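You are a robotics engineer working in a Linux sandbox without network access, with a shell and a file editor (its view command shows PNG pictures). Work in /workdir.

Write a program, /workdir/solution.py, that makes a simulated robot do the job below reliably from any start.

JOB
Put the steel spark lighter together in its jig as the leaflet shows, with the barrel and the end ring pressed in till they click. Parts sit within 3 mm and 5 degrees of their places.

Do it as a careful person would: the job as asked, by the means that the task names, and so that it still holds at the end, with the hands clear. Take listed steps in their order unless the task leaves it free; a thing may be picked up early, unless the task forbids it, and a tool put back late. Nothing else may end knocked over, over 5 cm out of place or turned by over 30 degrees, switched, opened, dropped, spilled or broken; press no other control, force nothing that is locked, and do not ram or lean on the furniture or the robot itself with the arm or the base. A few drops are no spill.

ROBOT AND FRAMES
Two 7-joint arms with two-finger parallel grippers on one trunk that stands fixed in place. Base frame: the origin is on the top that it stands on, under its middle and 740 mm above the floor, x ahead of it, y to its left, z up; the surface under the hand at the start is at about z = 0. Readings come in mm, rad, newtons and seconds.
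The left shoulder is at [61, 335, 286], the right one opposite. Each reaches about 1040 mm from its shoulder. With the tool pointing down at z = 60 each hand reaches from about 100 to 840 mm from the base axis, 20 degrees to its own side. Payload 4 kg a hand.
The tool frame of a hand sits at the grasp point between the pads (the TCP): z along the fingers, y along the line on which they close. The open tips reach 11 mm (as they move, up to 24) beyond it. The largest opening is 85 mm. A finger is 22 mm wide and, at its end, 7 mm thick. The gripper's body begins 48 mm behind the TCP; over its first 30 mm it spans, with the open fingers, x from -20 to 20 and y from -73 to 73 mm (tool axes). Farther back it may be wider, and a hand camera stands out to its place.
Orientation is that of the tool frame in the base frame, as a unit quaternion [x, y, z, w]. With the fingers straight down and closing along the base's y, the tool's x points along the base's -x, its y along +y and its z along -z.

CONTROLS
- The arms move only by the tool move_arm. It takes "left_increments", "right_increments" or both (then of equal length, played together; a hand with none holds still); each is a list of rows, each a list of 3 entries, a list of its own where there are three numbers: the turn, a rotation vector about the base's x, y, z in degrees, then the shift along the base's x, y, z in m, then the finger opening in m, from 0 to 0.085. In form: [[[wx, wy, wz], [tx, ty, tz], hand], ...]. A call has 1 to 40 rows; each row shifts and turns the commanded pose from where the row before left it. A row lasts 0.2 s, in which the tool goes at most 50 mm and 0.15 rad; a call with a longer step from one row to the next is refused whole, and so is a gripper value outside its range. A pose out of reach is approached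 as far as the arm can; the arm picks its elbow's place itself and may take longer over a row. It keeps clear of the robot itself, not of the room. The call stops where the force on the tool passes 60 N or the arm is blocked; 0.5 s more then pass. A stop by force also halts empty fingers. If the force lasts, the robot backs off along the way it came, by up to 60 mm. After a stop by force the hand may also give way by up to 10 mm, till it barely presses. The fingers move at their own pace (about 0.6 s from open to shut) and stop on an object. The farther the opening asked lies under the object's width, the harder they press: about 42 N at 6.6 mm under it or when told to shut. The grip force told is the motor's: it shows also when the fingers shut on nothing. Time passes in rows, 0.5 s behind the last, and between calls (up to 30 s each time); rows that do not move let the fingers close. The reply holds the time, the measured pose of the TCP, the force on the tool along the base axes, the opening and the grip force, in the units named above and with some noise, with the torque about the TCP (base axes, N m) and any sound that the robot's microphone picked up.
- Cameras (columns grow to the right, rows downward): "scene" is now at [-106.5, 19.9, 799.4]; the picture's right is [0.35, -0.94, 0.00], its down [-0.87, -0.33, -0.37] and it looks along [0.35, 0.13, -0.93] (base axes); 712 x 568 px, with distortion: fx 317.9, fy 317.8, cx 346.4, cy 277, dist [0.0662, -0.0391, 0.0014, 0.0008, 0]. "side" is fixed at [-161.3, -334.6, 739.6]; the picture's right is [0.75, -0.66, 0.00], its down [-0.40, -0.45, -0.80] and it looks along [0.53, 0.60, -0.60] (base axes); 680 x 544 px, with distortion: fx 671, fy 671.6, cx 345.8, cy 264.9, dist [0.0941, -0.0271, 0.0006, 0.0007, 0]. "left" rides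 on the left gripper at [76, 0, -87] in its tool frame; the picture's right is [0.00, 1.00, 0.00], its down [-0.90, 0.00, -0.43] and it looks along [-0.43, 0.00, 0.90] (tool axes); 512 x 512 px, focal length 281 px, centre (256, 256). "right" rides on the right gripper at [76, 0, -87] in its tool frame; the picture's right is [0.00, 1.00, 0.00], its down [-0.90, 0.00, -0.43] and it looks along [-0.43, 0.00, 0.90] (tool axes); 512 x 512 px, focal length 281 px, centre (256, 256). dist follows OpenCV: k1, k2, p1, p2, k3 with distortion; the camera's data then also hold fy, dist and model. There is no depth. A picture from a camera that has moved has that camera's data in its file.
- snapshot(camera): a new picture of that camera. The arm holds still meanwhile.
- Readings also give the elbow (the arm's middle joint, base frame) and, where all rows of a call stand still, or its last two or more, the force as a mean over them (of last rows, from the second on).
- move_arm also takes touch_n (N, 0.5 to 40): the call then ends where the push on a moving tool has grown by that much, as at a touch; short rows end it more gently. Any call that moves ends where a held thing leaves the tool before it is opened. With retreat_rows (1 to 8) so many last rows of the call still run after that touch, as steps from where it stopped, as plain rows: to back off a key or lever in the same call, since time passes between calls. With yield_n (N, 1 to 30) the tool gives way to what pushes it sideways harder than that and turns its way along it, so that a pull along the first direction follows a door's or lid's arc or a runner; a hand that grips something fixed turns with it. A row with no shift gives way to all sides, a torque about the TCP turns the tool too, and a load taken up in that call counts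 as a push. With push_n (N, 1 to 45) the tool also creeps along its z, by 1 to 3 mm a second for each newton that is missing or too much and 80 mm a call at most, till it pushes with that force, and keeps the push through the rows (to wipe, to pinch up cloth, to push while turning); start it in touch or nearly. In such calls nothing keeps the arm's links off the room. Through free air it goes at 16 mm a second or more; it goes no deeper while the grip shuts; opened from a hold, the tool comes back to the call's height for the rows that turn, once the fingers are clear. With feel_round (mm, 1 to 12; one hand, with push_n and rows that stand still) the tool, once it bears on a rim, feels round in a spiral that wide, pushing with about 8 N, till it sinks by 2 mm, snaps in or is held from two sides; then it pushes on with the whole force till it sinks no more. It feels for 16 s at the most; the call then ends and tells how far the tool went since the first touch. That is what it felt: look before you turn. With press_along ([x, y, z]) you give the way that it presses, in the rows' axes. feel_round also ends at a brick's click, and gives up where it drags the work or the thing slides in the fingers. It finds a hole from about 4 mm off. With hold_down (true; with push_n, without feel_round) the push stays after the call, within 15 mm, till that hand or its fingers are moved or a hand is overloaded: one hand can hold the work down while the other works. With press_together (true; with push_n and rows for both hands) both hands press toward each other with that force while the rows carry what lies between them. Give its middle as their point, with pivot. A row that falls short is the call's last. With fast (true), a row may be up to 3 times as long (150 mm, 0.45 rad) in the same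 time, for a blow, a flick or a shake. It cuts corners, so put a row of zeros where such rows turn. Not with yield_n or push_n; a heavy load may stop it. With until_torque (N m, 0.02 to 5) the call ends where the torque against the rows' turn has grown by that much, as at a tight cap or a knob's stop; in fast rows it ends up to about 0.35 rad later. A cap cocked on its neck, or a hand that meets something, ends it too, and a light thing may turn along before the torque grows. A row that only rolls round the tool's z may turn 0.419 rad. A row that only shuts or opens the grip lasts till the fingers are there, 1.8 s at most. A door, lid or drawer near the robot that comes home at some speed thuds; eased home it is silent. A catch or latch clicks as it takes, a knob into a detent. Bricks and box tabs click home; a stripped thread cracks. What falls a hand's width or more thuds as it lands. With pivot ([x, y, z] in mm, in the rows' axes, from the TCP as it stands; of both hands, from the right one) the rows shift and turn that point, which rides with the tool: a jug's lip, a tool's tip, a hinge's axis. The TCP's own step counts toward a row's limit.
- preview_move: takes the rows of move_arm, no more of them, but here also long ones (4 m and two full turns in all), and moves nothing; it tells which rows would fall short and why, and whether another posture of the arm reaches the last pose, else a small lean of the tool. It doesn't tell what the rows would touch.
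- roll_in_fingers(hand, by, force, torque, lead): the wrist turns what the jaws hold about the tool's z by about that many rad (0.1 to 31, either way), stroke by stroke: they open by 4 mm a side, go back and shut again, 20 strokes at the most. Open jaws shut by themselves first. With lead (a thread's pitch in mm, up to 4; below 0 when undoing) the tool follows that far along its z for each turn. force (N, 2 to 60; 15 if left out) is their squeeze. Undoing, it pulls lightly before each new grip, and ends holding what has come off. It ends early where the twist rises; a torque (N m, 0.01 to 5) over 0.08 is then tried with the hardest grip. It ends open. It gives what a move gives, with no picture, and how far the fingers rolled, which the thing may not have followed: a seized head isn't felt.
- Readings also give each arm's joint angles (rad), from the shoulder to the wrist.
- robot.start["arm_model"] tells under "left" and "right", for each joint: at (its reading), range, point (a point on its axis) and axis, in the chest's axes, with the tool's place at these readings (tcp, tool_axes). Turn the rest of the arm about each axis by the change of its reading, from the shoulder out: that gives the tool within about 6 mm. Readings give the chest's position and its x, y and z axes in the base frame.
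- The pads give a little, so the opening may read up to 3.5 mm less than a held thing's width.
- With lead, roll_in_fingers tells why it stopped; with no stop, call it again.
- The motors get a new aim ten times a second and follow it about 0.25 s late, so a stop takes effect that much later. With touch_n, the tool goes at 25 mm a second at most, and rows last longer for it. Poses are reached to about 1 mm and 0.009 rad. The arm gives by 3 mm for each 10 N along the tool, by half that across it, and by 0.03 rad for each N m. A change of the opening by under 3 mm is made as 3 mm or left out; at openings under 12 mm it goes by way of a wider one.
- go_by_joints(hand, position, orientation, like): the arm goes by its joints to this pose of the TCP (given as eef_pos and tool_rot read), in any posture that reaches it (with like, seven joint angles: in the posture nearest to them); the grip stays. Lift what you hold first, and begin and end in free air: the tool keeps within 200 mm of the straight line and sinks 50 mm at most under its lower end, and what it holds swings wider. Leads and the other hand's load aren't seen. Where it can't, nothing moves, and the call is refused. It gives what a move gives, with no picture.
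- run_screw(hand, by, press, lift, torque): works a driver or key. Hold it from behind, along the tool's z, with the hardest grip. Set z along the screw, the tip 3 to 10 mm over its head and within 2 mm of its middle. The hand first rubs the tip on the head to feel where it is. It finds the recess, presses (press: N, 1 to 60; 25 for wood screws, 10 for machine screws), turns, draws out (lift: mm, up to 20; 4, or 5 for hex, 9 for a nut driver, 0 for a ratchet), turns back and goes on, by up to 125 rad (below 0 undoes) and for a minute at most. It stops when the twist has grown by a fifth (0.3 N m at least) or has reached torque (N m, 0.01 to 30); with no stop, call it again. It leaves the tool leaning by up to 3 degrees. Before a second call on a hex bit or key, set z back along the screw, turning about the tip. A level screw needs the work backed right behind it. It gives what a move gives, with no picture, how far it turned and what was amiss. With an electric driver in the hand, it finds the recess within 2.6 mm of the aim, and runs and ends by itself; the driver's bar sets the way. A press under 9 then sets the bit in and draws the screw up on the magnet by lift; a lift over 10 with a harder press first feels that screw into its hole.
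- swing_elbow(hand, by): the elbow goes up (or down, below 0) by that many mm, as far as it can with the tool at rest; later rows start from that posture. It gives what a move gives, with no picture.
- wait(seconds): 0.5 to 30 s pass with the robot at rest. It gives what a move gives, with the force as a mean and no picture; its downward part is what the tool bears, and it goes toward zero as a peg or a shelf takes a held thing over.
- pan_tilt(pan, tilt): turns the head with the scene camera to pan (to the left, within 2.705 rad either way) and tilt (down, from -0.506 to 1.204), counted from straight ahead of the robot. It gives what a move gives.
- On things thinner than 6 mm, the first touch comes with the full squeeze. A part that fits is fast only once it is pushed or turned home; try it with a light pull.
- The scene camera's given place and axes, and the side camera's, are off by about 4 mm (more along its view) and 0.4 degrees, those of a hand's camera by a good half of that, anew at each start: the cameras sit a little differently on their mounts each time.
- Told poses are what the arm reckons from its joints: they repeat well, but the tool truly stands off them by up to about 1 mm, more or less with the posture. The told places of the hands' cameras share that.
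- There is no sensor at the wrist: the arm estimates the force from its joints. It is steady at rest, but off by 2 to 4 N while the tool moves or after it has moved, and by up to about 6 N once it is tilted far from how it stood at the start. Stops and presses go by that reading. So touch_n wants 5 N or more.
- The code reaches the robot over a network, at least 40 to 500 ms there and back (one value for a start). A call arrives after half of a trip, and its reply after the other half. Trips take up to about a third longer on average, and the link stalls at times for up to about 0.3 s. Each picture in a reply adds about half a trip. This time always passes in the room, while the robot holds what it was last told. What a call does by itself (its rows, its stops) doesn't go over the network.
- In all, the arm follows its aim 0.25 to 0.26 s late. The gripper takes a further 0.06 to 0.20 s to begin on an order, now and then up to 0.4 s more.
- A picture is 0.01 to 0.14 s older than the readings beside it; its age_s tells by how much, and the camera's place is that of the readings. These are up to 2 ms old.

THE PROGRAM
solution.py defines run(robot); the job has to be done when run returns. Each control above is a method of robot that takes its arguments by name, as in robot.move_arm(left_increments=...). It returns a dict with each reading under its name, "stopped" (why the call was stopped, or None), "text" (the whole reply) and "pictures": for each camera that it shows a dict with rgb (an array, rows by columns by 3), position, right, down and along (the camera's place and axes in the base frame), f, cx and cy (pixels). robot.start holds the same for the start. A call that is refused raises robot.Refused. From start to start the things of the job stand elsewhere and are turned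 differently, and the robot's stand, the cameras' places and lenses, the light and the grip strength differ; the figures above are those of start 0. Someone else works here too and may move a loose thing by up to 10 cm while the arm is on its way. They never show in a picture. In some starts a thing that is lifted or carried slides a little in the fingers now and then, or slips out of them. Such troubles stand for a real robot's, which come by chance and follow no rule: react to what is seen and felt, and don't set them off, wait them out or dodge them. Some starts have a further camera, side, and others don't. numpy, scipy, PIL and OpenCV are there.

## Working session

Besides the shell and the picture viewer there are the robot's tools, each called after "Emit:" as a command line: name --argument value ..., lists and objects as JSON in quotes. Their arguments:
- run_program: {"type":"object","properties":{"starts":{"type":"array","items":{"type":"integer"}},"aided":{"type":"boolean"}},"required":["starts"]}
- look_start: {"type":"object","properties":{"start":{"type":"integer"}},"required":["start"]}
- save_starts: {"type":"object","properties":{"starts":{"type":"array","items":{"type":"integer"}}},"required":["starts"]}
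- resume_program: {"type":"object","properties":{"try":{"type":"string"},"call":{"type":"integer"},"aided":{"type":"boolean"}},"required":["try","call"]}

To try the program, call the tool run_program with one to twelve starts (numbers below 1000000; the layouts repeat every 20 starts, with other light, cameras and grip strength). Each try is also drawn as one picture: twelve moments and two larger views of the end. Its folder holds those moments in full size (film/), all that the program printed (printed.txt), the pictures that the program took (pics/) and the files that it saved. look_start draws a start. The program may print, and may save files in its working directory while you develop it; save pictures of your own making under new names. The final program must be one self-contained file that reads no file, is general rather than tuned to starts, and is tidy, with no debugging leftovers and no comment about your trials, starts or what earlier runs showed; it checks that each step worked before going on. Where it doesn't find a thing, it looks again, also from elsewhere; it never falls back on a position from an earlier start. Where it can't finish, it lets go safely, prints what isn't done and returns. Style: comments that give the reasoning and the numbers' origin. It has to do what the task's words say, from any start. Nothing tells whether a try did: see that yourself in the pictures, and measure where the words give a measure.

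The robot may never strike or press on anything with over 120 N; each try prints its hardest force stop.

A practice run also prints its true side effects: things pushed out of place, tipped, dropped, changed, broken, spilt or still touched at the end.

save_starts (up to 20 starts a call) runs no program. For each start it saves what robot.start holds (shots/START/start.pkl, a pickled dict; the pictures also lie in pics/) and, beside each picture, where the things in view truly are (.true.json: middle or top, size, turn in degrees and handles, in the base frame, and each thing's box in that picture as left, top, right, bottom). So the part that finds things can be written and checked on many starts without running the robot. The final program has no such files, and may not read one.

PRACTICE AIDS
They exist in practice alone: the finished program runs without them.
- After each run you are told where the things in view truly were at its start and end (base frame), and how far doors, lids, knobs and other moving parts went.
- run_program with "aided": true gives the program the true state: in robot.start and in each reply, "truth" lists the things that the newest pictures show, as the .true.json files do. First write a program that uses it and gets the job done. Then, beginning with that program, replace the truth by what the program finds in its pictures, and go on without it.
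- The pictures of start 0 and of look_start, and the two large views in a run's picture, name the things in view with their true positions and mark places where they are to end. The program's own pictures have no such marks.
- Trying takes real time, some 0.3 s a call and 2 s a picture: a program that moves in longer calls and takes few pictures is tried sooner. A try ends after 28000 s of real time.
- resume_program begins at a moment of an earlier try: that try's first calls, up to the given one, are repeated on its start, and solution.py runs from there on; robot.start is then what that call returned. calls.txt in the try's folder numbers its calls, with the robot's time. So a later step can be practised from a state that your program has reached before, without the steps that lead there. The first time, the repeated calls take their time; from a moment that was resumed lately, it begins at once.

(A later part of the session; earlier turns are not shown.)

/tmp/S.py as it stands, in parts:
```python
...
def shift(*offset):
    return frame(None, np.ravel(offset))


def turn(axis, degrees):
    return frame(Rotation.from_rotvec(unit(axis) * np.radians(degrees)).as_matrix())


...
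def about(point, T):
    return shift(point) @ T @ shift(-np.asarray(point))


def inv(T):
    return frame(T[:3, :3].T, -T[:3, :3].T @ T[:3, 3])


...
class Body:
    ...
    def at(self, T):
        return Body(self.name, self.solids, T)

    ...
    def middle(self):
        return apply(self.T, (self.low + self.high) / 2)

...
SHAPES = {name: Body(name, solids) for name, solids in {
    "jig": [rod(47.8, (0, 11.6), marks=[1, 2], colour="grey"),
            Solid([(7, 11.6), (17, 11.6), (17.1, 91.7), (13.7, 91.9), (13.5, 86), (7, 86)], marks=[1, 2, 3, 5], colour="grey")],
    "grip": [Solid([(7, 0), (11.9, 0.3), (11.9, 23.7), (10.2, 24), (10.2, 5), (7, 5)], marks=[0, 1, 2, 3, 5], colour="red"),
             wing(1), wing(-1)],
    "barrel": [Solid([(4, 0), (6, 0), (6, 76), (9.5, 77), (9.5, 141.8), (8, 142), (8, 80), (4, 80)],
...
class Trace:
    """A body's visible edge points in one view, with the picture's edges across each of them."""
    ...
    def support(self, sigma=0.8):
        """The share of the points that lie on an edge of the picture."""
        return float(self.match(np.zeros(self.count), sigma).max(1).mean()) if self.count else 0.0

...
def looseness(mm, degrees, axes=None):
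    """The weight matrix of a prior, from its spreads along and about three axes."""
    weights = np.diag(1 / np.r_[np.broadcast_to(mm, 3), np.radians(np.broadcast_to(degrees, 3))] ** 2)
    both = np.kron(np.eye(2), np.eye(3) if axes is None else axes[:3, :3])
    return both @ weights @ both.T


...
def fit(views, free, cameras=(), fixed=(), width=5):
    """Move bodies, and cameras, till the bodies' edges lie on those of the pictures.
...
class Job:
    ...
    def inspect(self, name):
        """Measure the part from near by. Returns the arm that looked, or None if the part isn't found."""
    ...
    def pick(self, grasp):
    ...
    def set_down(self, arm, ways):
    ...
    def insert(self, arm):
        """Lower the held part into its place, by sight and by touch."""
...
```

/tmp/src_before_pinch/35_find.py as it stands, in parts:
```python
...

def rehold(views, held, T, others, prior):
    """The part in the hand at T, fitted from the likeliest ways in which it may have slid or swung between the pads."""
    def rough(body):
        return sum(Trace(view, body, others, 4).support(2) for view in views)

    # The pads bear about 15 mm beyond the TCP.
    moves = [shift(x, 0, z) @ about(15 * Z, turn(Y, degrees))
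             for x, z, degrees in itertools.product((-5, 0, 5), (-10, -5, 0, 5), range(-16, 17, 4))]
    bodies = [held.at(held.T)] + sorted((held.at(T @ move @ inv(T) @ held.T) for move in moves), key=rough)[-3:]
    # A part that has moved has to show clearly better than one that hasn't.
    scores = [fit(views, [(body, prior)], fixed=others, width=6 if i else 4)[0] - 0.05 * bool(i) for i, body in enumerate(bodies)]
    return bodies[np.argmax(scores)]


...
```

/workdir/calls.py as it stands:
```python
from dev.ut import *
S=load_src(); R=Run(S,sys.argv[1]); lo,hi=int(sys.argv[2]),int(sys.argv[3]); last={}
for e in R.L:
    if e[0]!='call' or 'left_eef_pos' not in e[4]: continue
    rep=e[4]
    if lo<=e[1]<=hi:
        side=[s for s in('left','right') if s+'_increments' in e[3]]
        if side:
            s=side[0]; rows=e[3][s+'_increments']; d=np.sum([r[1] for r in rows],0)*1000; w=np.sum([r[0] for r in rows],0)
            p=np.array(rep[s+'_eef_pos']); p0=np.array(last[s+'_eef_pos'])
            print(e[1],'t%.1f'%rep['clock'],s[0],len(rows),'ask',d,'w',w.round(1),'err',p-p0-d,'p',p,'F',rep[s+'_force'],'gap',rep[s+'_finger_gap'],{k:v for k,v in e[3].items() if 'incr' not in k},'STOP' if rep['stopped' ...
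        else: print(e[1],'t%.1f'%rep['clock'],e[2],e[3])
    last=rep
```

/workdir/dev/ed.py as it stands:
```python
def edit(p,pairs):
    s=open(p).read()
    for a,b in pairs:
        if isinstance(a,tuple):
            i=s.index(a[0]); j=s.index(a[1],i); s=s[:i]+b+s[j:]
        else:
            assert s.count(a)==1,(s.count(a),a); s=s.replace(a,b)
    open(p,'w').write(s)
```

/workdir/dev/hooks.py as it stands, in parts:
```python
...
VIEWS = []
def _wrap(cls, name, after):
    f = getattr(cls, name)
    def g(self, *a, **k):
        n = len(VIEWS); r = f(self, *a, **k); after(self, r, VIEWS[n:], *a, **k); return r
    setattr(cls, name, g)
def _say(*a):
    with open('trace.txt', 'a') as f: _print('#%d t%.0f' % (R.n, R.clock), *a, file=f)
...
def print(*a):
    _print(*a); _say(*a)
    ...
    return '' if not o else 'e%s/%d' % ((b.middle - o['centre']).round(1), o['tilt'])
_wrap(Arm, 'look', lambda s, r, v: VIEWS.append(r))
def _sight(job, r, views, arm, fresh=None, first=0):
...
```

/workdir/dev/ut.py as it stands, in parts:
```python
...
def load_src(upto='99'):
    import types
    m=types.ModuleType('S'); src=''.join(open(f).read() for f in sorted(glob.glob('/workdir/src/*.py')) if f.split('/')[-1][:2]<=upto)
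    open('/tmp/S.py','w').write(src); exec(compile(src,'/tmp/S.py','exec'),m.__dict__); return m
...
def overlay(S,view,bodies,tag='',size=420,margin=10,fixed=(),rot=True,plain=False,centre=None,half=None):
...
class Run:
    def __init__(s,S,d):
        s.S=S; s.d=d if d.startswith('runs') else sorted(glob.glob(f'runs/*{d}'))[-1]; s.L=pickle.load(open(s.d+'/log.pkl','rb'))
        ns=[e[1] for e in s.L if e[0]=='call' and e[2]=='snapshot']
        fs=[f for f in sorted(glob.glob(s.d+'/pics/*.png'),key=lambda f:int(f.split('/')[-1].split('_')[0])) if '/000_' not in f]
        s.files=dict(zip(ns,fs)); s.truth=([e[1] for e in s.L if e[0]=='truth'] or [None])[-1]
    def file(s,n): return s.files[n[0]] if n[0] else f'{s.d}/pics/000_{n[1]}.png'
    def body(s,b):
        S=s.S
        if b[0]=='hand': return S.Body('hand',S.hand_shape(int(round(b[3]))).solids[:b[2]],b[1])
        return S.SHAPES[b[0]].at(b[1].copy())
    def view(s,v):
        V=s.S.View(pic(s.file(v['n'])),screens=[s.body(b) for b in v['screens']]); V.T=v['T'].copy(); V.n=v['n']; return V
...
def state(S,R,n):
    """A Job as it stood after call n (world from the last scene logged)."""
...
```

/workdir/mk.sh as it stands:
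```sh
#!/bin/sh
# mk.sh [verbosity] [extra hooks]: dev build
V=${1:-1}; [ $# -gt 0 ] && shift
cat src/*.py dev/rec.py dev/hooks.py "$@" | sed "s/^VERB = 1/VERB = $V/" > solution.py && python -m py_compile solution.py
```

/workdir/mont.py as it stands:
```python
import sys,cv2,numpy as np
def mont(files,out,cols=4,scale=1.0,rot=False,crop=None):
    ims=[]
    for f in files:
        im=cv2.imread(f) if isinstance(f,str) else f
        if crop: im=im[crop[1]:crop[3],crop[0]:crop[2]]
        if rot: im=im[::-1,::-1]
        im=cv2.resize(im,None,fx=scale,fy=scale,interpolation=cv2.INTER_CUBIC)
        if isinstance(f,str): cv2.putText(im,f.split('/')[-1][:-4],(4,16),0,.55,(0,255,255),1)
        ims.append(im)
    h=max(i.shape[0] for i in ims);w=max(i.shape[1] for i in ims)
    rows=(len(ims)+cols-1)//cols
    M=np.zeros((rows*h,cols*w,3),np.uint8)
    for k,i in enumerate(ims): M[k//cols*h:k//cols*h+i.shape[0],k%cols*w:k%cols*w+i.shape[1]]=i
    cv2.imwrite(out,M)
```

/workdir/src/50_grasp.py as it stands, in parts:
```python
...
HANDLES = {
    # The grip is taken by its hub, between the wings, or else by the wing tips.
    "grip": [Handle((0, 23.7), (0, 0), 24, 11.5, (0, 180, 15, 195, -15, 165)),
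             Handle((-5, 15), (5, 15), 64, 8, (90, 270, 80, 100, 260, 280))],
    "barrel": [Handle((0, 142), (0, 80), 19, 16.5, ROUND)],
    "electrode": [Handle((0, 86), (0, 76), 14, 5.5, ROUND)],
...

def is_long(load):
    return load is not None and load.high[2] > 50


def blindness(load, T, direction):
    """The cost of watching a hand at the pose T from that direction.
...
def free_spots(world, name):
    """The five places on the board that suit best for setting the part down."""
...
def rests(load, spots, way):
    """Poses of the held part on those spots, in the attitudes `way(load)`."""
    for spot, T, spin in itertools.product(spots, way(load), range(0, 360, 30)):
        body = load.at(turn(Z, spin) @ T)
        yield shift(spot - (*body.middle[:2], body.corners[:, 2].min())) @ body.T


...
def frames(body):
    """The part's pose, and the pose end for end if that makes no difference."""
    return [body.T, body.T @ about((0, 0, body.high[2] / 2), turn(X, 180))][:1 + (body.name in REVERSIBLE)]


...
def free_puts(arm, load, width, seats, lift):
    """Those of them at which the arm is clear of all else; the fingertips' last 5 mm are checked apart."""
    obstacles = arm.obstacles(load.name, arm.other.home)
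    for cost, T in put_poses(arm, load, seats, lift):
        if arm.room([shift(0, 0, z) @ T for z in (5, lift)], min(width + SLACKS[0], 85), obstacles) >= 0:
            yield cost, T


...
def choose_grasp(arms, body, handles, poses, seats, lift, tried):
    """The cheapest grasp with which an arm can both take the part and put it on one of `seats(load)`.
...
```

View /workdir/a.png

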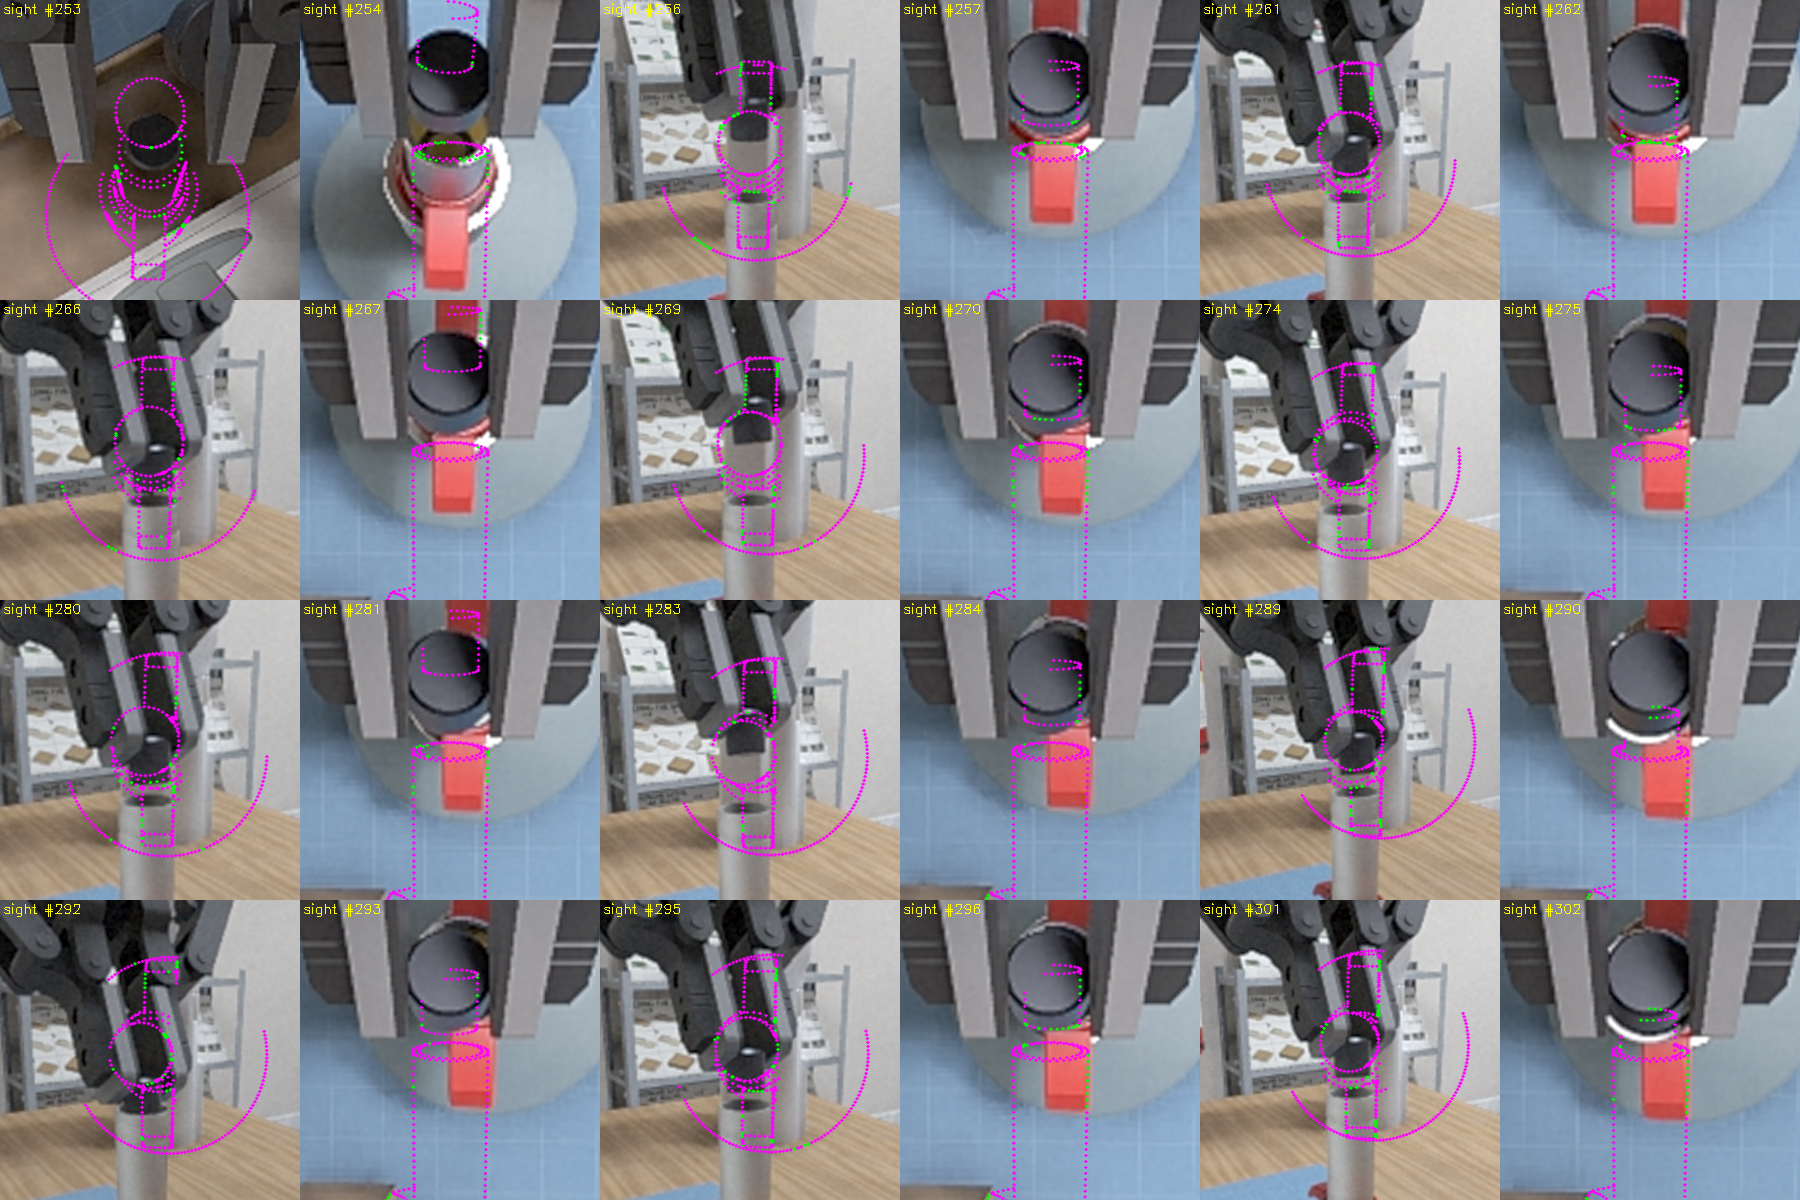

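```bash
cd /workdir; export OMP_NUM_THREADS=1; cat > t32.py <<'EOF'
from dev.ut import *
S=load_src()
for d in sorted(glob.glob('runs/0[234]*')):
    try: L=pickle.load(open(d+'/log.pkl','rb'))
    except Exception: continue
    prev=None; out=[]
    for e in L:
        if e[0]!='scene' or len(e)<7: continue
        if e[1]=='pick': prev='pick'; continue
        if e[1]=='sight' and e[5] and prev=='pick':
            b=S.SHAPES[e[5][0][0]].at(e[5][0][1]); o=e[6].get(b.name); prev=None
            if o:
                tt=min(o['tilt'],180-o['tilt'])
                if b.tilt>3.5 or tt>3.5: out.append('%s#%d fit %.0f true %.0f'%(b.name,e[2],b.tilt,tt))
    if out: print(d[5:],out)
EOF
python t32.py
```

```text
023_start103 ['grip#94 fit 4 true 1']
027_start133 ['slug#208 fit 5 true 0']
030_start107 ['grip#67 fit 7 true 1']
031_start110 ['slug#243 fit 6 true 0']
031_start133 ['slug#209 fit 5 true 0', 'ring#308 fit 4 true 3']
042_start213 ['slug#254 fit 12 true 0']
```

```bash
cd /workdir; export OMP_NUM_THREADS=1; python - <<'EOF'
import sys; sys.path.insert(0,'dev')
from ed import edit
edit('dev/ut.py',[("        s.files=dict(zip(ns,fs));","        fs=fs[-len(ns):] if len(fs)>len(ns) else fs\n        s.files=dict(zip(ns,fs));")])
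EOF
ls runs/042_start213/pics | grep png | head -5; cat > t33.py <<'EOF'
"""first sights of held short parts: candidates of rehold"""
from dev.ut import *
import itertools
S=load_src()
def cases(pats,names):
  for d in sorted(sum((glob.glob('runs/'+p) for p in pats),[])):
    try: R=Run(S,d)
    except Exception: continue
    prev=None
    for e in R.L:
        if e[0]!='scene' or len(e)<7: continue
        if e[1]=='pick': prev=e; continue
        if e[1]=='sight' and e[5] and prev:
            p,prev=prev,None
            if e[5][0][0] not in names or e[5][0][0] not in e[6]: continue
            side=e[3][0]['n'][1]; T0=state(S,R,p[2]).arms[side=='right'].T; T=state(S,R,e[2]).arms[side=='right'].T
            held=S.SHAPES[e[5][0][0]].at(T@S.inv(T0)@p[5][0][1])
            yield d,e,R,T,held
if __name__=='__main__':
  ims=[]
  for d,e,R,T,held in cases(['027_start133','031_*','042*'],['slug']):
    V=[R.view(v) for v in e[3]]; W=[R.body(b) for b in e[4]]
    prior=S.looseness((3,.8,3),(.7,2,4),T)
    rough=lambda b:sum(S.Trace(v,b,W,4).support(2) for v in V)
    moves=[(x,z,g) for x,z,g in itertools.product((-5,0,5),(-10,-5,0,5),range(-16,17,4))]
    mk=lambda x,z,g: held.at(T@S.shift(x,0,z)@S.about(15*S.Z,S.turn(S.Y,g))@S.inv(T)@held.T)
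    c=[(0,0,0)]+sorted(moves,key=lambda m:rough(mk(*m)))[-3:]
    print(d,e[2],e[6]['slug']['centre'],e[6]['slug']['tilt'])
    for i,m in enumerate(c):
        b=mk(*m); s=S.fit(V,[(b,prior)],fixed=W,width=6 if i else 4)[0]; print('  ',m,'%.2f'%s,b.middle.round(1),'tilt %.1f'%b.tilt)
        if i in(0,3):
            for v in V: ims.append(overlay(S,v,[b],'%s %d %s'%(d[5:8],e[2],m),260,margin=14,fixed=W))
  mont(ims,'a.png',4)
EOF
python t33.py
```

```text
090_right.png
096_scene.png
098_left.png
100_right.png
106_left.png
runs/027_start133 208 [315.0, 70.0, 196.0] 180
   (0, 0, 0) 0.50 [314.9  67.9 195.7] tilt 3.2
   (0, 0, -12) 0.46 [316.6  70.3 198. ] tilt 12.5
   (0, 0, -4) 0.47 [316.2  69.5 197.2] tilt 3.8
   (0, 0, -8) 0.46 [316.   69.3 197.4] tilt 6.4
runs/031_start110 243 [366.0, -77.0, 196.0] 0
   (0, 0, 0) 0.45 [366.6 -77.1 196.5] tilt 1.9
   (0, 0, -4) 0.43 [366.6 -77.1 196.7] tilt 3.4
   (0, 0, 0) 0.42 [366.6 -77.1 196.5] tilt 1.9
   (0, 0, 4) 0.46 [366.3 -77.8 195.5] tilt 5.6
runs/031_start133 209 [314.0, 70.0, 196.0] 180
   (0, 0, 0) 0.55 [314.4  67.8 196.2] tilt 3.5
   (0, 0, -4) 0.51 [314.9  68.9 197.3] tilt 4.6
   (0, 0, -12) 0.49 [315.2  69.3 198. ] tilt 11.0
   (0, 0, -8) 0.51 [314.9  68.8 197.5] tilt 6.6
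runs/042_start213 254 [316.0, 70.0, 195.0] 180
   (0, 0, 0) 0.61 [315.9  69.3 194.3] tilt 0.9
   (0, 0, -4) 0.63 [316.   69.3 194.3] tilt 2.3
   (0, 0, -12) 0.72 [315.6  68.2 195. ] tilt 12.2
   (0, 0, -8) 0.72 [315.7  68.3 194.9] tilt 11.0
```

View /workdir/a.png

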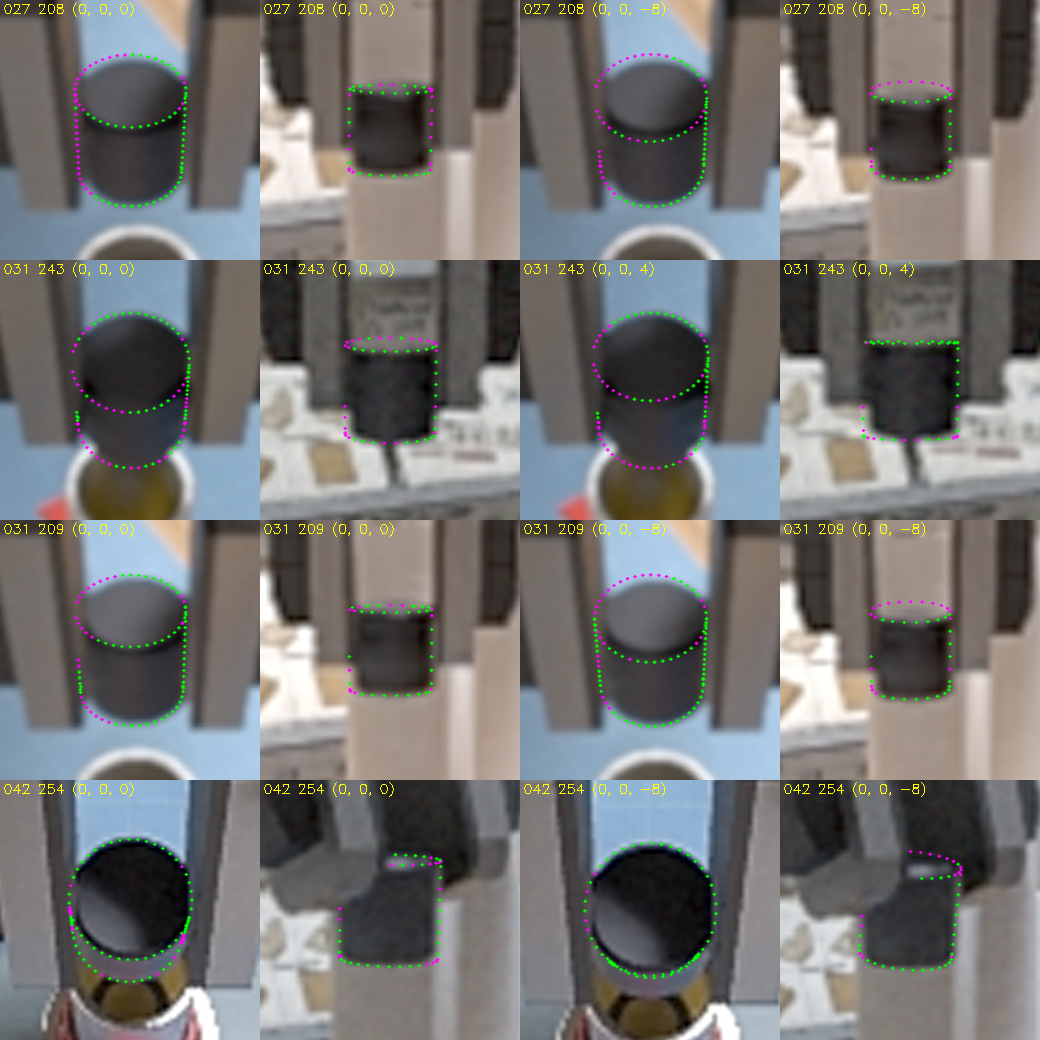

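```bash
cd /workdir; export OMP_NUM_THREADS=1; cat > /tmp/e.py <<'EOF'
import sys; sys.path.insert(0,'dev')
from ed import edit
edit('src/50_grasp.py',[('''def is_long(load):
    return load is not None and load.high[2] > 50


''','')])
edit('src/35_find.py',[('''def rehold(views''','''def is_long(load):
    return load is not None and load.high[2] > 50


def rehold(views'''),
('''    # The pads bear about 15 mm beyond the TCP.
''','''    # A short part has no lever to swing by, and its pictures fit about as well at 12 degrees as at none.
    swings = range(-16, 17, 4) if is_long(held) else [0]
    # The pads bear about 15 mm beyond the TCP.
'''),
("(-10, -5, 0, 5), range(-16, 17, 4))]","(-10, -5, 0, 5), swings)]")])
EOF
python /tmp/e.py; sed -n '/^def is_long/,/^def patches/p' src/35_find.py
cat > dev/fault.py <<'EOF'

# practice: begin with parts laid awkwardly, so that the rarely used ways of taking them get to run
_fetch = Job.fetch
_done = set()
def _lay(job, name, way):
    arm = job.inspect(name); body = job.world[name]; spots = free_spots(job.world, name)
    g = choose_grasp([arm, arm.other], body, HANDLES[name][-1:], frames(body), lambda load: rests(load, spots, way), 40, [])
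    if not g: return _say('cannot lay', name)
    job.pick(g); arm = g.arm
    best = Job.best_rest
    Job.best_rest = lambda j, a, w: next(free_puts(a, a.load, a.width, rests(a.load, spots, way), 40))[1]
    try: job.set_down(arm, [way])
    finally: Job.best_rest = best
    job.tried.clear(); _say('laid', name)
def _ff(job, name):
    if name in LAY and name not in _done:
        _done.add(name)
        for way in LAY[name]: _lay(job, name, way)
    return _fetch(job, name)
Job.fetch = _ff
_flip = lambda load: [turn(X, 180)]
LAY = {'barrel': [lying], 'electrode': [lying], 'plunger': [lying], 'ring': [lying, _flip], 'grip': [lying, _flip]}
EOF
./mk.sh 2 dev/fault.py
```

```text
def is_long(load):
    return load is not None and load.high[2] > 50


def rehold(views, held, T, others, prior):
    """The part in the hand at T, fitted from the likeliest ways in which it may have slid or swung between the pads."""
    def rough(body):
        return sum(Trace(view, body, others, 4).support(2) for view in views)

    # A short part has no lever to swing by, and its pictures fit about as well at 12 degrees as at none.
    swings = range(-16, 17, 4) if is_long(held) else [0]
    # The pads bear about 15 mm beyond the TCP.
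    moves = [shift(x, 0, z) @ about(15 * Z, turn(Y, degrees))
             for x, z, degrees in itertools.product((-5, 0, 5), (-10, -5, 0, 5), swings)]
    bodies = [held.at(held.T)] + sorted((held.at(T @ move @ inv(T) @ held.T) for move in moves), key=rough)[-3:]
    # A part that has moved has to show clearly better than one that hasn't.
    scores = [fit(views, [(body, prior)], fixed=others, width=6 if i else 4)[0] - 0.05 * bool(i) for i, body in enumerate(bodies)]
    return bodies[np.argmax(scores)]


def patches(view, colours, shape, world):
```

Emit:
run_program --starts '[42,48]' --aided true

```text
start 42: the program ran to its end; ended at 1153 s after 548 calls; force stops 0; side effects: none; picture: runs/043_start42/film.png
truly, at the start (base frame, mm): finger grip middle [218.0, 72.0, 23.0], turned -31.0 degrees; long electrode middle [368.0, 278.0, 54.0], turned -90.0 degrees; piezo crystal middle [243.0, -33.0, 20.0], turned 150.0 degrees; striker slug middle [436.0, 93.0, 7.0], turned -175.0 degrees; push plunger middle [421.0, 137.0, 37.0], turned -18.0 degrees; steel barrel middle [367.0, 218.0, 82.0], turned -90.0 degrees; end ring middle [199.0, -38.0, 17.0], turned -175.0 degrees; upright jig middle [315.0, 120.0, 57.0], turned -90.0 degrees; spark lighter leaflet middle [569.0, 106.0, 133.0], turned -91.0 degrees; spark lighter board middle [305.0, 120.0, 28.0], turned -90.0 degrees
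truly, at the end (base frame, mm): finger grip middle [316.0, 119.0, 109.0], turned 89.0 degrees; long electrode middle [315.0, 119.0, 72.0], turned -62.0 degrees; piezo crystal middle [316.0, 119.0, 124.0], turned 130.0 degrees; striker slug middle [315.0, 120.0, 140.0], turned 75.0 degrees; push plunger middle [306.0, 119.0, 187.0], turned 111.0 degrees; steel barrel middle [316.0, 119.0, 96.0], turned -120.0 degrees; end ring middle [199.0, -38.0, 17.0], turned -175.0 degrees
Setback with the plunger: the plunger didn't end in its place.
Setback with the plunger: the plunger wasn't found.
Setback with the plunger: the plunger wasn't found.
Setback with the plunger: the plunger wasn't found.
Setback with the plunger: the plunger wasn't found.
Setback with the plunger: the plunger wasn't found.
Setback with the plunger: the plunger wasn't found.
Setback with the plunger: the plunger wasn't found.
Not done: the plunger couldn't be put in its place. Not in the jig: plunger, ring.
END t=1153 calls=548 cpu=397

start 48: the program did not end by itself; ended at 910 s after 434 calls; force stops 0; side effects: none; picture: runs/043_start48/film.png
truly, at the start (base frame, mm): finger grip middle [222.0, 243.0, 12.0], turned 136.0 degrees; long electrode middle [418.0, 278.0, 54.0], turned -90.0 degrees; piezo crystal middle [377.0, 207.0, 20.0], turned 7.0 degrees; striker slug middle [344.0, -79.0, 18.0], turned -7.0 degrees; push plunger middle [416.0, -118.0, 37.0], turned -46.0 degrees; steel barrel middle [417.0, 218.0, 82.0], turned -90.0 degrees; end ring middle [312.0, -31.0, 17.0], turned -107.0 degrees; spark lighter leaflet middle [603.0, 57.0, 133.0], turned -93.0 degrees; upright jig middle [365.0, 120.0, 57.0], turned -90.0 degrees; spark lighter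 board middle [355.0, 120.0, 28.0], turned -90.0 degrees
truly, at the end (base frame, mm): finger grip middle [366.0, 119.0, 109.0], turned 90.0 degrees; long electrode middle [366.0, 120.0, 72.0], turned -2.0 degrees; piezo crystal middle [366.0, 120.0, 124.0], turned 35.0 degrees; striker slug middle [366.0, 120.0, 140.0], turned -8.0 degrees; push plunger middle [366.0, 119.0, 173.0], turned 128.0 degrees; steel barrel middle [366.0, 119.0, 96.0], turned -105.0 degrees; end ring middle [366.0, 119.0, 165.0], turned -111.0 degrees; spark lighter leaflet middle [603.0, 57.0, 133.0], turned -93.0 degrees; upright jig middle [365.0, 120.0, 57.0], turned -90.0 degrees; spark lighter board middle [355.0, 120.0, 28.0], turned -90.0 degrees
Setback with the electrode: the right hand has no free way.
   #415 t=839 ['stopped in row 2 (left hand): the held thing left the tool; the commanded pose is now the measured one']
The lighter is put together, and the barrel and the ring have clicked.
```

```bash
cd /workdir; grep -v " sight [bgec]" runs/043_start42/trace.txt | cut -c1-160 | head -75; echo; tail -5 runs/043_start48/trace.txt; tail -5 runs/043_start48/calls.txt; cat runs/043_start48/printed.txt; ls -la runs/043_start48 runs/043_start42 | grep -v png
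```

```text
#45 t98 survey 2 missing []
#50 t109 inspect grip right [219.  72.  23.] tilt 0 e[1.1 0.2 0.1]/0
#59 t133  pick left cost 9.2 lean 35 pitch 35 gap 64.8
#65 t150  set down left ['lying'] F [ 1.2 -2.9  0.5]
#65 t150 laid grip
#72 t167 inspect grip right [272. 318.  23.] tilt 89 e[0.7 0.3 0. ]/90
#72 t167 cannot lay grip
#76 t173 inspect grip right [272. 319.  23.] tilt 90 e[0.7 0.6 0.3]/90
#82 t186  pick right cost 6.0 lean 10 pitch 100 gap 65.5
#89 t219  set down right ['lying'] F [ 0.9  1.4 -1.4]
#94 t228 inspect grip right [234. 270.  23.] tilt 89 e[1.  0.3 0.4]/90
#102 t247  pick right cost 8.4 lean 44 pitch 45 gap 65.5
#118 t281  gate ('jig', 92) True h 86.5 F [2. 1. 3.] looks 1
#129 t303 inspect barrel left [367. 218.  82.] tilt 0 e[-0.4 -0.3  0.3]/0
#137 t323  pick left cost 6.5 lean 35 pitch 35 gap 18.7
#144 t342  set down left ['lying'] F [ 2.1 -1.6 -0.4]
#144 t342 laid barrel
#151 t357 inspect barrel right [234. 321.  20.] tilt 89 e[ 0.6 -0.5 -0. ]/90
#159 t378  pick left cost 8.8 lean 34 pitch 55 gap 18.5
#175 t415  gate ('grip', 5) True h -70.6 F [ 0.1 -2.9  0.7] looks 1
#194 t449  press barrel ['heard: snap']
#203 t469 inspect electrode right [369. 279.  54.] tilt 1 e[1.1 0.5 0.3]/1
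#211 t489  pick right cost 5.8 lean 46 pitch 45 gap 13.9
#220 t512  set down right ['lying'] F [ 2.2  3.5 -0.8]
#220 t512 laid electrode
#225 t521 inspect electrode right [234. 271.  17.] tilt 88 e[1.7 0.5 0.5]/87
#232 t537  pick right cost 7.9 lean 2 pitch 90 gap 13.7
#251 t572  gate ('barrel', 142) True h 135.5 F [3.3 3.  4.9] looks 2
#258 t582  gate ('barrel', 66) True h 61.8 F [3.4 2.2 5.2] looks 2
#267 t600  bore electrode True 0.101
#275 t621 inspect crystal left [243. -33.  20.] tilt 0 e[-0.5 -0.4  0.1]/0
#281 t633  pick left cost 1.4 lean 10 pitch 10 gap 13.9
#297 t656  gate ('barrel', 142) True h 136.6 F [-1.7 -3.   1.5] looks 3
#305 t671  bore crystal True 0.612
#312 t685 inspect slug right [437.  93.   7.] tilt 0 e[ 0.7 -0.  -0.2]/0
#318 t700  pick right cost 2.3 lean 0 pitch 0 gap 13.9
#324 t712  sight slug h 162.7 off [-0.46 -2.03] tilt 4.3 wing -1.3 sup [0.6  0.54 0.53 0.54] e[ 0.5 -1.   0.4]/0
#327 t715  sight slug h 150.6 off [0.13 0.69] tilt 0.2 wing -1.5 sup [0.6  0.56 0.56 0.49] e[0.6 0.3 0.1]/4
#331 t720  sight slug h 138.3 off [0.75 1.59] tilt 0.3 wing -1.7 sup [0.6  0.57 0.61 0.48] e[0.7 0.6 0.2]/4
#331 t720  gate ('barrel', 142) True h 138.3 F [2.  2.  1.9] looks 2
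#339 t735  bore slug True 0.000
#344 t743 inspect plunger right [420. 137.  38.] tilt 1 e[-0.7  0.4  1.4]/0
#354 t770  pick left cost 7.7 lean 35 pitch 35 gap 10.8
#360 t787  set down left ['lying'] F [ 0.7 -1.6 -1. ]
#360 t787 laid plunger
#367 t803 inspect plunger right [269. 319.  18.] tilt 92 e[ 1.4  0.7 -0.4]/92
#376 t825  pick left cost 9.4 lean 47 pitch 45 gap 10.8
#387 t847  sight plunger h 162.6 off [-0.64  2.96] tilt 4.2 wing -0.8 sup [0.6  0.46 0.52 0.43] e[0.2 0.7 1.9]/1
#390 t852  sight plunger h 149.5 off [ 0.14 -0.76] tilt 0.1 wing -1.1 sup [0.62 0.49 0.6  0.39] e[-0.3  1.6  1.9]/4
#396 t862  sight plunger h 127.7 off [ 1.67 -2.07] tilt 5.8 wing -0.2 sup [0.62 0.55 0.55 0.38] e[  2.2   1.9 -13.5]/7
#396 t862  gate ('barrel', 142) True h 127.7 F [ 2.5 -1.4 25.6] looks 2
#400 t870  sight plunger h 127.1 off [0.41 1.2 ] tilt 0.8 wing -0.3 sup [0.59 0.52 0.56 0.3 ] e[10.4  1.6 -7.7]/25
#400 t870 Setback with the plunger: the plunger didn't end in its place.
#410 t895 survey 2 missing ['plunger']
#423 t912 survey 6 missing ['plunger']
#423 t912 inspect plunger NOT FOUND
#423 t912 Setback with the plunger: the plunger wasn't found.
#430 t956 survey 2 missing ['plunger']
#443 t976 survey 6 missing ['plunger']
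#443 t976 inspect plunger NOT FOUND
#443 t976 Setback with the plunger: the plunger wasn't found.
#450 t989 survey 2 missing ['plunger']
#463 t1007 survey 6 missing ['plunger']
#463 t1007 inspect plunger NOT FOUND
#463 t1007 Setback with the plunger: the plunger wasn't found.
#470 t1023 survey 2 missing ['plunger']
#483 t1041 survey 6 missing ['plunger']
#483 t1041 inspect plunger NOT FOUND
#483 t1041 Setback with the plunger: the plunger wasn't found.
#490 t1057 survey 2 missing ['plunger']
#503 t1074 survey 6 missing ['plunger']
#503 t1074 inspect plunger NOT FOUND
#503 t1074 Setback with the plunger: the plunger wasn't found.
#510 t1091 survey 2 missing ['plunger']
#523 t1108 survey 6 missing ['plunger']

#422 t842  sight grip h 86.9 off [ 0.6  -0.28] tilt 0.6 wing 0.3 sup [0.61 0.51 0.57 0.64 0.47] e[-0.5  0.1  0.8]/0
#424 t842  sight barrel h -71.9 off [0.03 0.62] tilt 0.2 wing 0.2 sup [0.6  0.48 0.58 0.63 0.53] e[-0.5  0.5  0.8]/0
#426 t842  sight plunger h 122.0 off [ 0.5  -1.29] tilt 1.3 wing 0.2 sup [0.6  0.48 0.52 0.63 0.58] e[-0.4 -0.6  0.4]/1
#428 t842  sight ring h 135.4 off [ 0.47 -0.18] tilt 1.3 wing 0.3 sup [0.6  0.47 0.52 0.56 0.62] e[-0.1 -0.   1.4]/0
#428 t842 The lighter is put together, and the barrel and the ring have clicked.
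430 851.2 s move_arm
431 852.0 s move_arm
432 866.1 s move_arm
433 898.6 s move_arm
434 910.1 s move_arm
Setback with the electrode: the right hand has no free way.
   #415 t=839 ['stopped in row 2 (left hand): the held thing left the tool; the commanded pose is now the measured one']
The lighter is put together, and the barrel and the ring have clicked.
runs/043_start42:
total 3504
drwxr-xr-x  4 agent agent    4096 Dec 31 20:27 .
drwxr-xr-x 90 agent agent    4096 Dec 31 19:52 ..
-rw-r--r--  1 agent agent   11474 Jan  1  1970 calls.txt
drwxr-xr-x  2 agent agent    4096 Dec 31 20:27 film
-rw-r--r--  1 agent agent 2107918 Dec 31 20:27 log.pkl
drwxr-xr-x  2 agent agent   12288 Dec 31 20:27 pics
-rw-r--r--  1 agent agent     539 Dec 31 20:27 printed.txt
-rw-r--r--  1 agent agent  101002 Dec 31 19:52 solution.py
-rw-r--r--  1 agent agent    6681 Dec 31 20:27 trace.txt

runs/043_start48:
total 3000
drwxr-xr-x  4 agent agent    4096 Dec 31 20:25 .
drwxr-xr-x 90 agent agent    4096 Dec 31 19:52 ..
-rw-r--r--  1 agent agent    8987 Jan  1  1970 calls.txt
drwxr-xr-x  2 agent agent    4096 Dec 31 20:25 film
-rw-r--r--  1 agent agent 1664225 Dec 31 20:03 log.pkl
drwxr-xr-x  2 agent agent   12288 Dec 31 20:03 pics
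-rw-r--r--  1 agent agent     252 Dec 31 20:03 printed.txt
-rw-r--r--  1 agent agent  101002 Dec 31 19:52 solution.py
-rw-r--r--  1 agent agent    7082 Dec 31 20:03 trace.txt
```

```bash
cd /workdir; tail -22 runs/043_start48/calls.txt | tr '\n' ';'; echo; grep -v " sight" runs/043_start48/trace.txt | cut -c1-140 | tail -48; ls -la --time-style=full-iso runs/043_start48/pics | tail -3; free -m; ps aux --sort=-%cpu | head -5
```

```text
413 834.3 s move_arm;414 837.7 s move_arm;415 838.7 s move_arm;416 841.5 s move_arm;417 841.5 s snapshot;418 841.7 s snapshot;419 842.5 s snapshot;420 842.6 s snapshot;421 843.4 s snapshot;422 843.5 s snapshot;423 844.3 s snapshot;424 844.4 s snapshot;425 845.2 s snapshot;426 845.3 s snapshot;427 846.1 s snapshot;428 846.2 s snapshot;429 848.9 s move_arm;430 851.2 s move_arm;431 852.0 s move_arm;432 866.1 s move_arm;433 898.6 s move_arm;434 910.1 s move_arm;
#75 t156  gate ('jig', 92) True h 86.8 F [-1.7  1.6  2.6] looks 1
#86 t175 inspect barrel left [417. 217.  82.] tilt 0 e[ 0.4 -0.6  0.5]/0
#93 t193  pick left cost 6.1 lean 35 pitch 35 gap 18.5
#101 t213  set down left ['lying'] F [0.4 0.8 0.3]
#101 t213 laid barrel
#108 t228 inspect barrel right [285. 322.  20.] tilt 90 e[0.5 1.6 0.4]/90
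#116 t249  pick left cost 7.8 lean 45 pitch 45 gap 18.5
#134 t287  gate ('grip', 5) True h -70.8 F [0.5 1.2 2.2] looks 1
#153 t321  press barrel ['heard: snap']
#160 t335 inspect electrode left [418. 278.  53.] tilt 1 e[-0.1 -0.3 -0.5]/1
#168 t354  pick left cost 5.9 lean 35 pitch 35 gap 14.0
#175 t373  set down left ['lying'] F [ 0.4 -0.5 -1.7]
#175 t373 laid electrode
#181 t388 inspect electrode right [286. 271.  17.] tilt 87 e[0.5 1.  0.7]/87
#187 t400  pick right cost 11.6 lean 3 pitch 90 gap 13.5
#187 t400 Setback with the electrode: the right hand has no free way.
#194 t414 survey 2 missing []
#206 t438  gate ('barrel', 142) True h 135.3 F [0.3 0.6 0. ] looks 1
#217 t451  gate ('barrel', 66) True h 60.9 F [0.5 0.  1.9] looks 3
#226 t469  bore electrode True 0.112
#230 t475 inspect crystal right [377. 208.  20.] tilt 0 e[ 0.5  1.  -0.1]/0
#236 t488  pick right cost 0.8 lean 0 pitch 0 gap 14.0
#251 t511  gate ('barrel', 142) True h 136.0 F [-0.2  0.8  2.4] looks 2
#259 t525  bore crystal True 0.475
#265 t539 inspect slug left [345. -80.  17.] tilt 0 e[ 0.7 -0.5 -0.8]/0
#271 t550  pick left cost 0.5 lean 0 pitch 0 gap 14.0
#286 t573  gate ('barrel', 142) True h 137.0 F [ 2.1  0.2 -0.2] looks 2
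#294 t588  bore slug True 0.000
#298 t594 inspect plunger left [ 416. -118.   37.] tilt 0 e[ 0.5 -0.5  0.5]/0
#307 t618  pick left cost 6.5 lean 35 pitch 35 gap 10.9
#316 t643  set down left ['lying'] F [ 1.5  0.  -0.5]
#316 t643 laid plunger
#324 t661 inspect plunger right [285. 320.  18.] tilt 91 e[ 1.   1.2 -0.4]/92
#333 t682  pick left cost 8.6 lean 46 pitch 45 gap 10.9
#347 t707  gate ('barrel', 142) True h 123.6 F [-0.3  1.7  7.9] looks 2
#367 t748  press plunger []
#376 t768 inspect ring left [313. -32.  17.] tilt 0 e[ 0.8 -0.8  0.2]/0
#376 t768 cannot lay ring
#380 t775 inspect ring left [313. -32.  17.] tilt 0 e[ 0.8 -0.9  0.4]/0
#380 t775 cannot lay ring
#384 t781 inspect ring left [313. -32.  17.] tilt 0 e[ 0.6 -0.7 -0.1]/0
#390 t793  pick left cost 1.9 lean 0 pitch 0 gap 23.9
#401 t814  gate ('plunger', 168) True h 161.0 F [ 1.5 -1.1 -0.9] looks 1
#406 t821  gate ('barrel', 142) True h 135.2 F [-0.3  0.2  1.2] looks 1
#415 t839    #415 t=839 ['stopped in row 2 (left hand): the held thing left the tool; the commanded pose is now the measured one']
#418 t842  press ring ['heard: snap']
#420 t842  straighten looks 1 wing 0.2
#428 t842 The lighter is put together, and the barrel and the ring have clicked.
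-rw-r--r-- 1 agent agent 386271 1970-01-01 00:00:00.000000000 +0000 478_left.png
-rw-r--r-- 1 agent agent    197 1970-01-01 00:00:00.000000000 +0000 479_right.json
-rw-r--r-- 1 agent agent 362508 1970-01-01 00:00:00.000000000 +0000 479_right.png
               total        used        free      shared  buff/cache   available
Mem:            3984         287        3784          13          75        3697
Swap:              0           0           0
USER       PID %CPU %MEM    VSZ   RSS TTY      STAT START   TIME COMMAND
root        50  2.7  0.0      0     0 ?        S    01:41  31:23 [kswapd0]
root         1  0.2  0.3  66064 13888 ?        S<Ll 01:41   3:21 /process_api --firecracker-init --addr 0.0.0.0:2024 --max-ws-buffer-size 32768 --block-local-connections --log-vsock-port 5002 --control-vsock-port 5001 --listen-vsock-port 2024 --tcp-readiness-only --auth-required
root     22282  0.1  0.0      0     0 ?        I    20:25   0:01 [kdamond.0]
```

View /workdir/runs/043_start48/film.png

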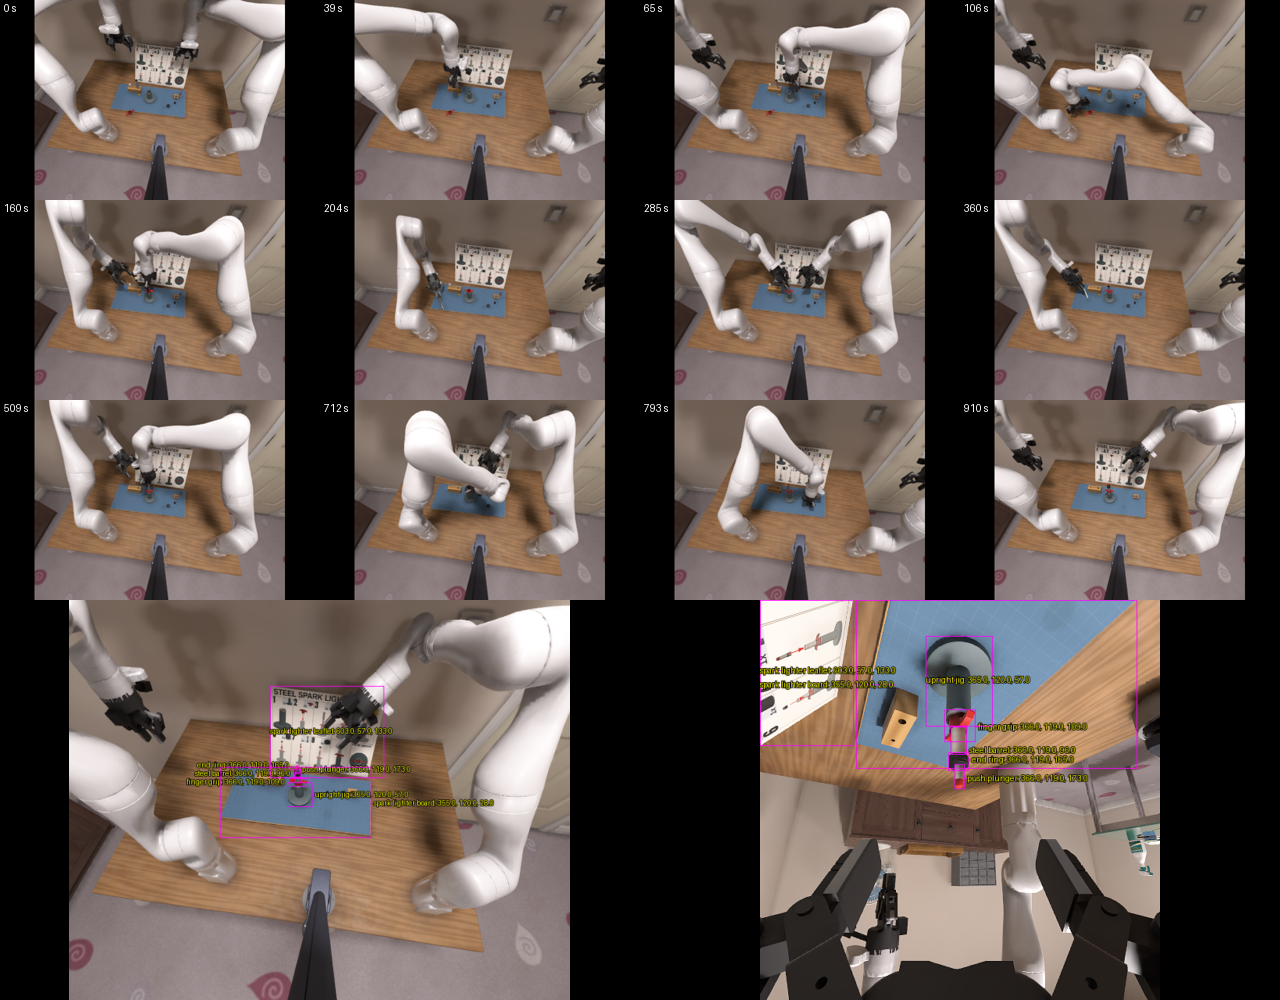

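```bash
cd /workdir; export OMP_NUM_THREADS=1; python - <<'EOF'
import sys; sys.path.insert(0,'dev')
from ed import edit
edit('dev/hooks.py',[("_wrap(Arm, 'look', lambda s, r, v: VIEWS.append(r))","""def _keep(s, r, v):
    VIEWS.append(r)
    if len(VIEWS) > 14: o = VIEWS[-15]; o.rgb = o.slopes = o.colours = o.level = None
_wrap(Arm, 'look', _keep)""")])
EOF
SZ=400 COLS=4 HALF=48 python sc.py 043_start42 sight 385 401; python calls.py 043_start42 390 398 | cut -c1-200
```

```text
391 t854.9 l 7 ask [ 0.1   0.74 -6.41] w [ 0.1  0.2 -0.1] err [0.1  0.06 0.41] p [330.2 135.3 216.1] F [0.5, -1.4, 1.2] gap 10.8 {'touch_n': 6} 
392 t857.1 l 8 ask [-0.06 -0.03 -5.51] w [ 0.  0. -0.] err [0.16 0.33 4.21] p [330.3 135.6 214.8] F [0.3, -0.3, 11.9] gap 10.8 {'touch_n': 18} 
393 t859.3 l 8 ask [ -0.35  -0.41 -13.22] w [ 0.1 -0.   0. ] err [ 0.15 -0.19  3.22] p [330.1 135.  204.8] F [0.4, 0.2, 23.3] gap 11.3 {'touch_n': 18} 
394 t862.1 l 11 ask [-0.15  0.19 -9.22] w [ 1.1 -0.2  0.1] err [ 0.65 -1.09  1.52] p [330.6 134.1 197.1] F [2.5, -1.4, 25.6] gap 11.3 {'touch_n': 18} 
397 t867.7 l 3 ask [0. 0. 0.] w [0. 0. 0.] err [0.4 0.4 0.5] p [331.  134.5 197.6] F [1.5, -1.0, 1.3] gap 22.8 {} 
398 t870.5 l 11 ask [ 0.    0.   63.89] w [0. 0. 0.] err [-1.4   0.7  -9.99] p [329.6 135.2 251.5] F [0.7, -1.7, -1.7] gap 22.8 {} 
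```

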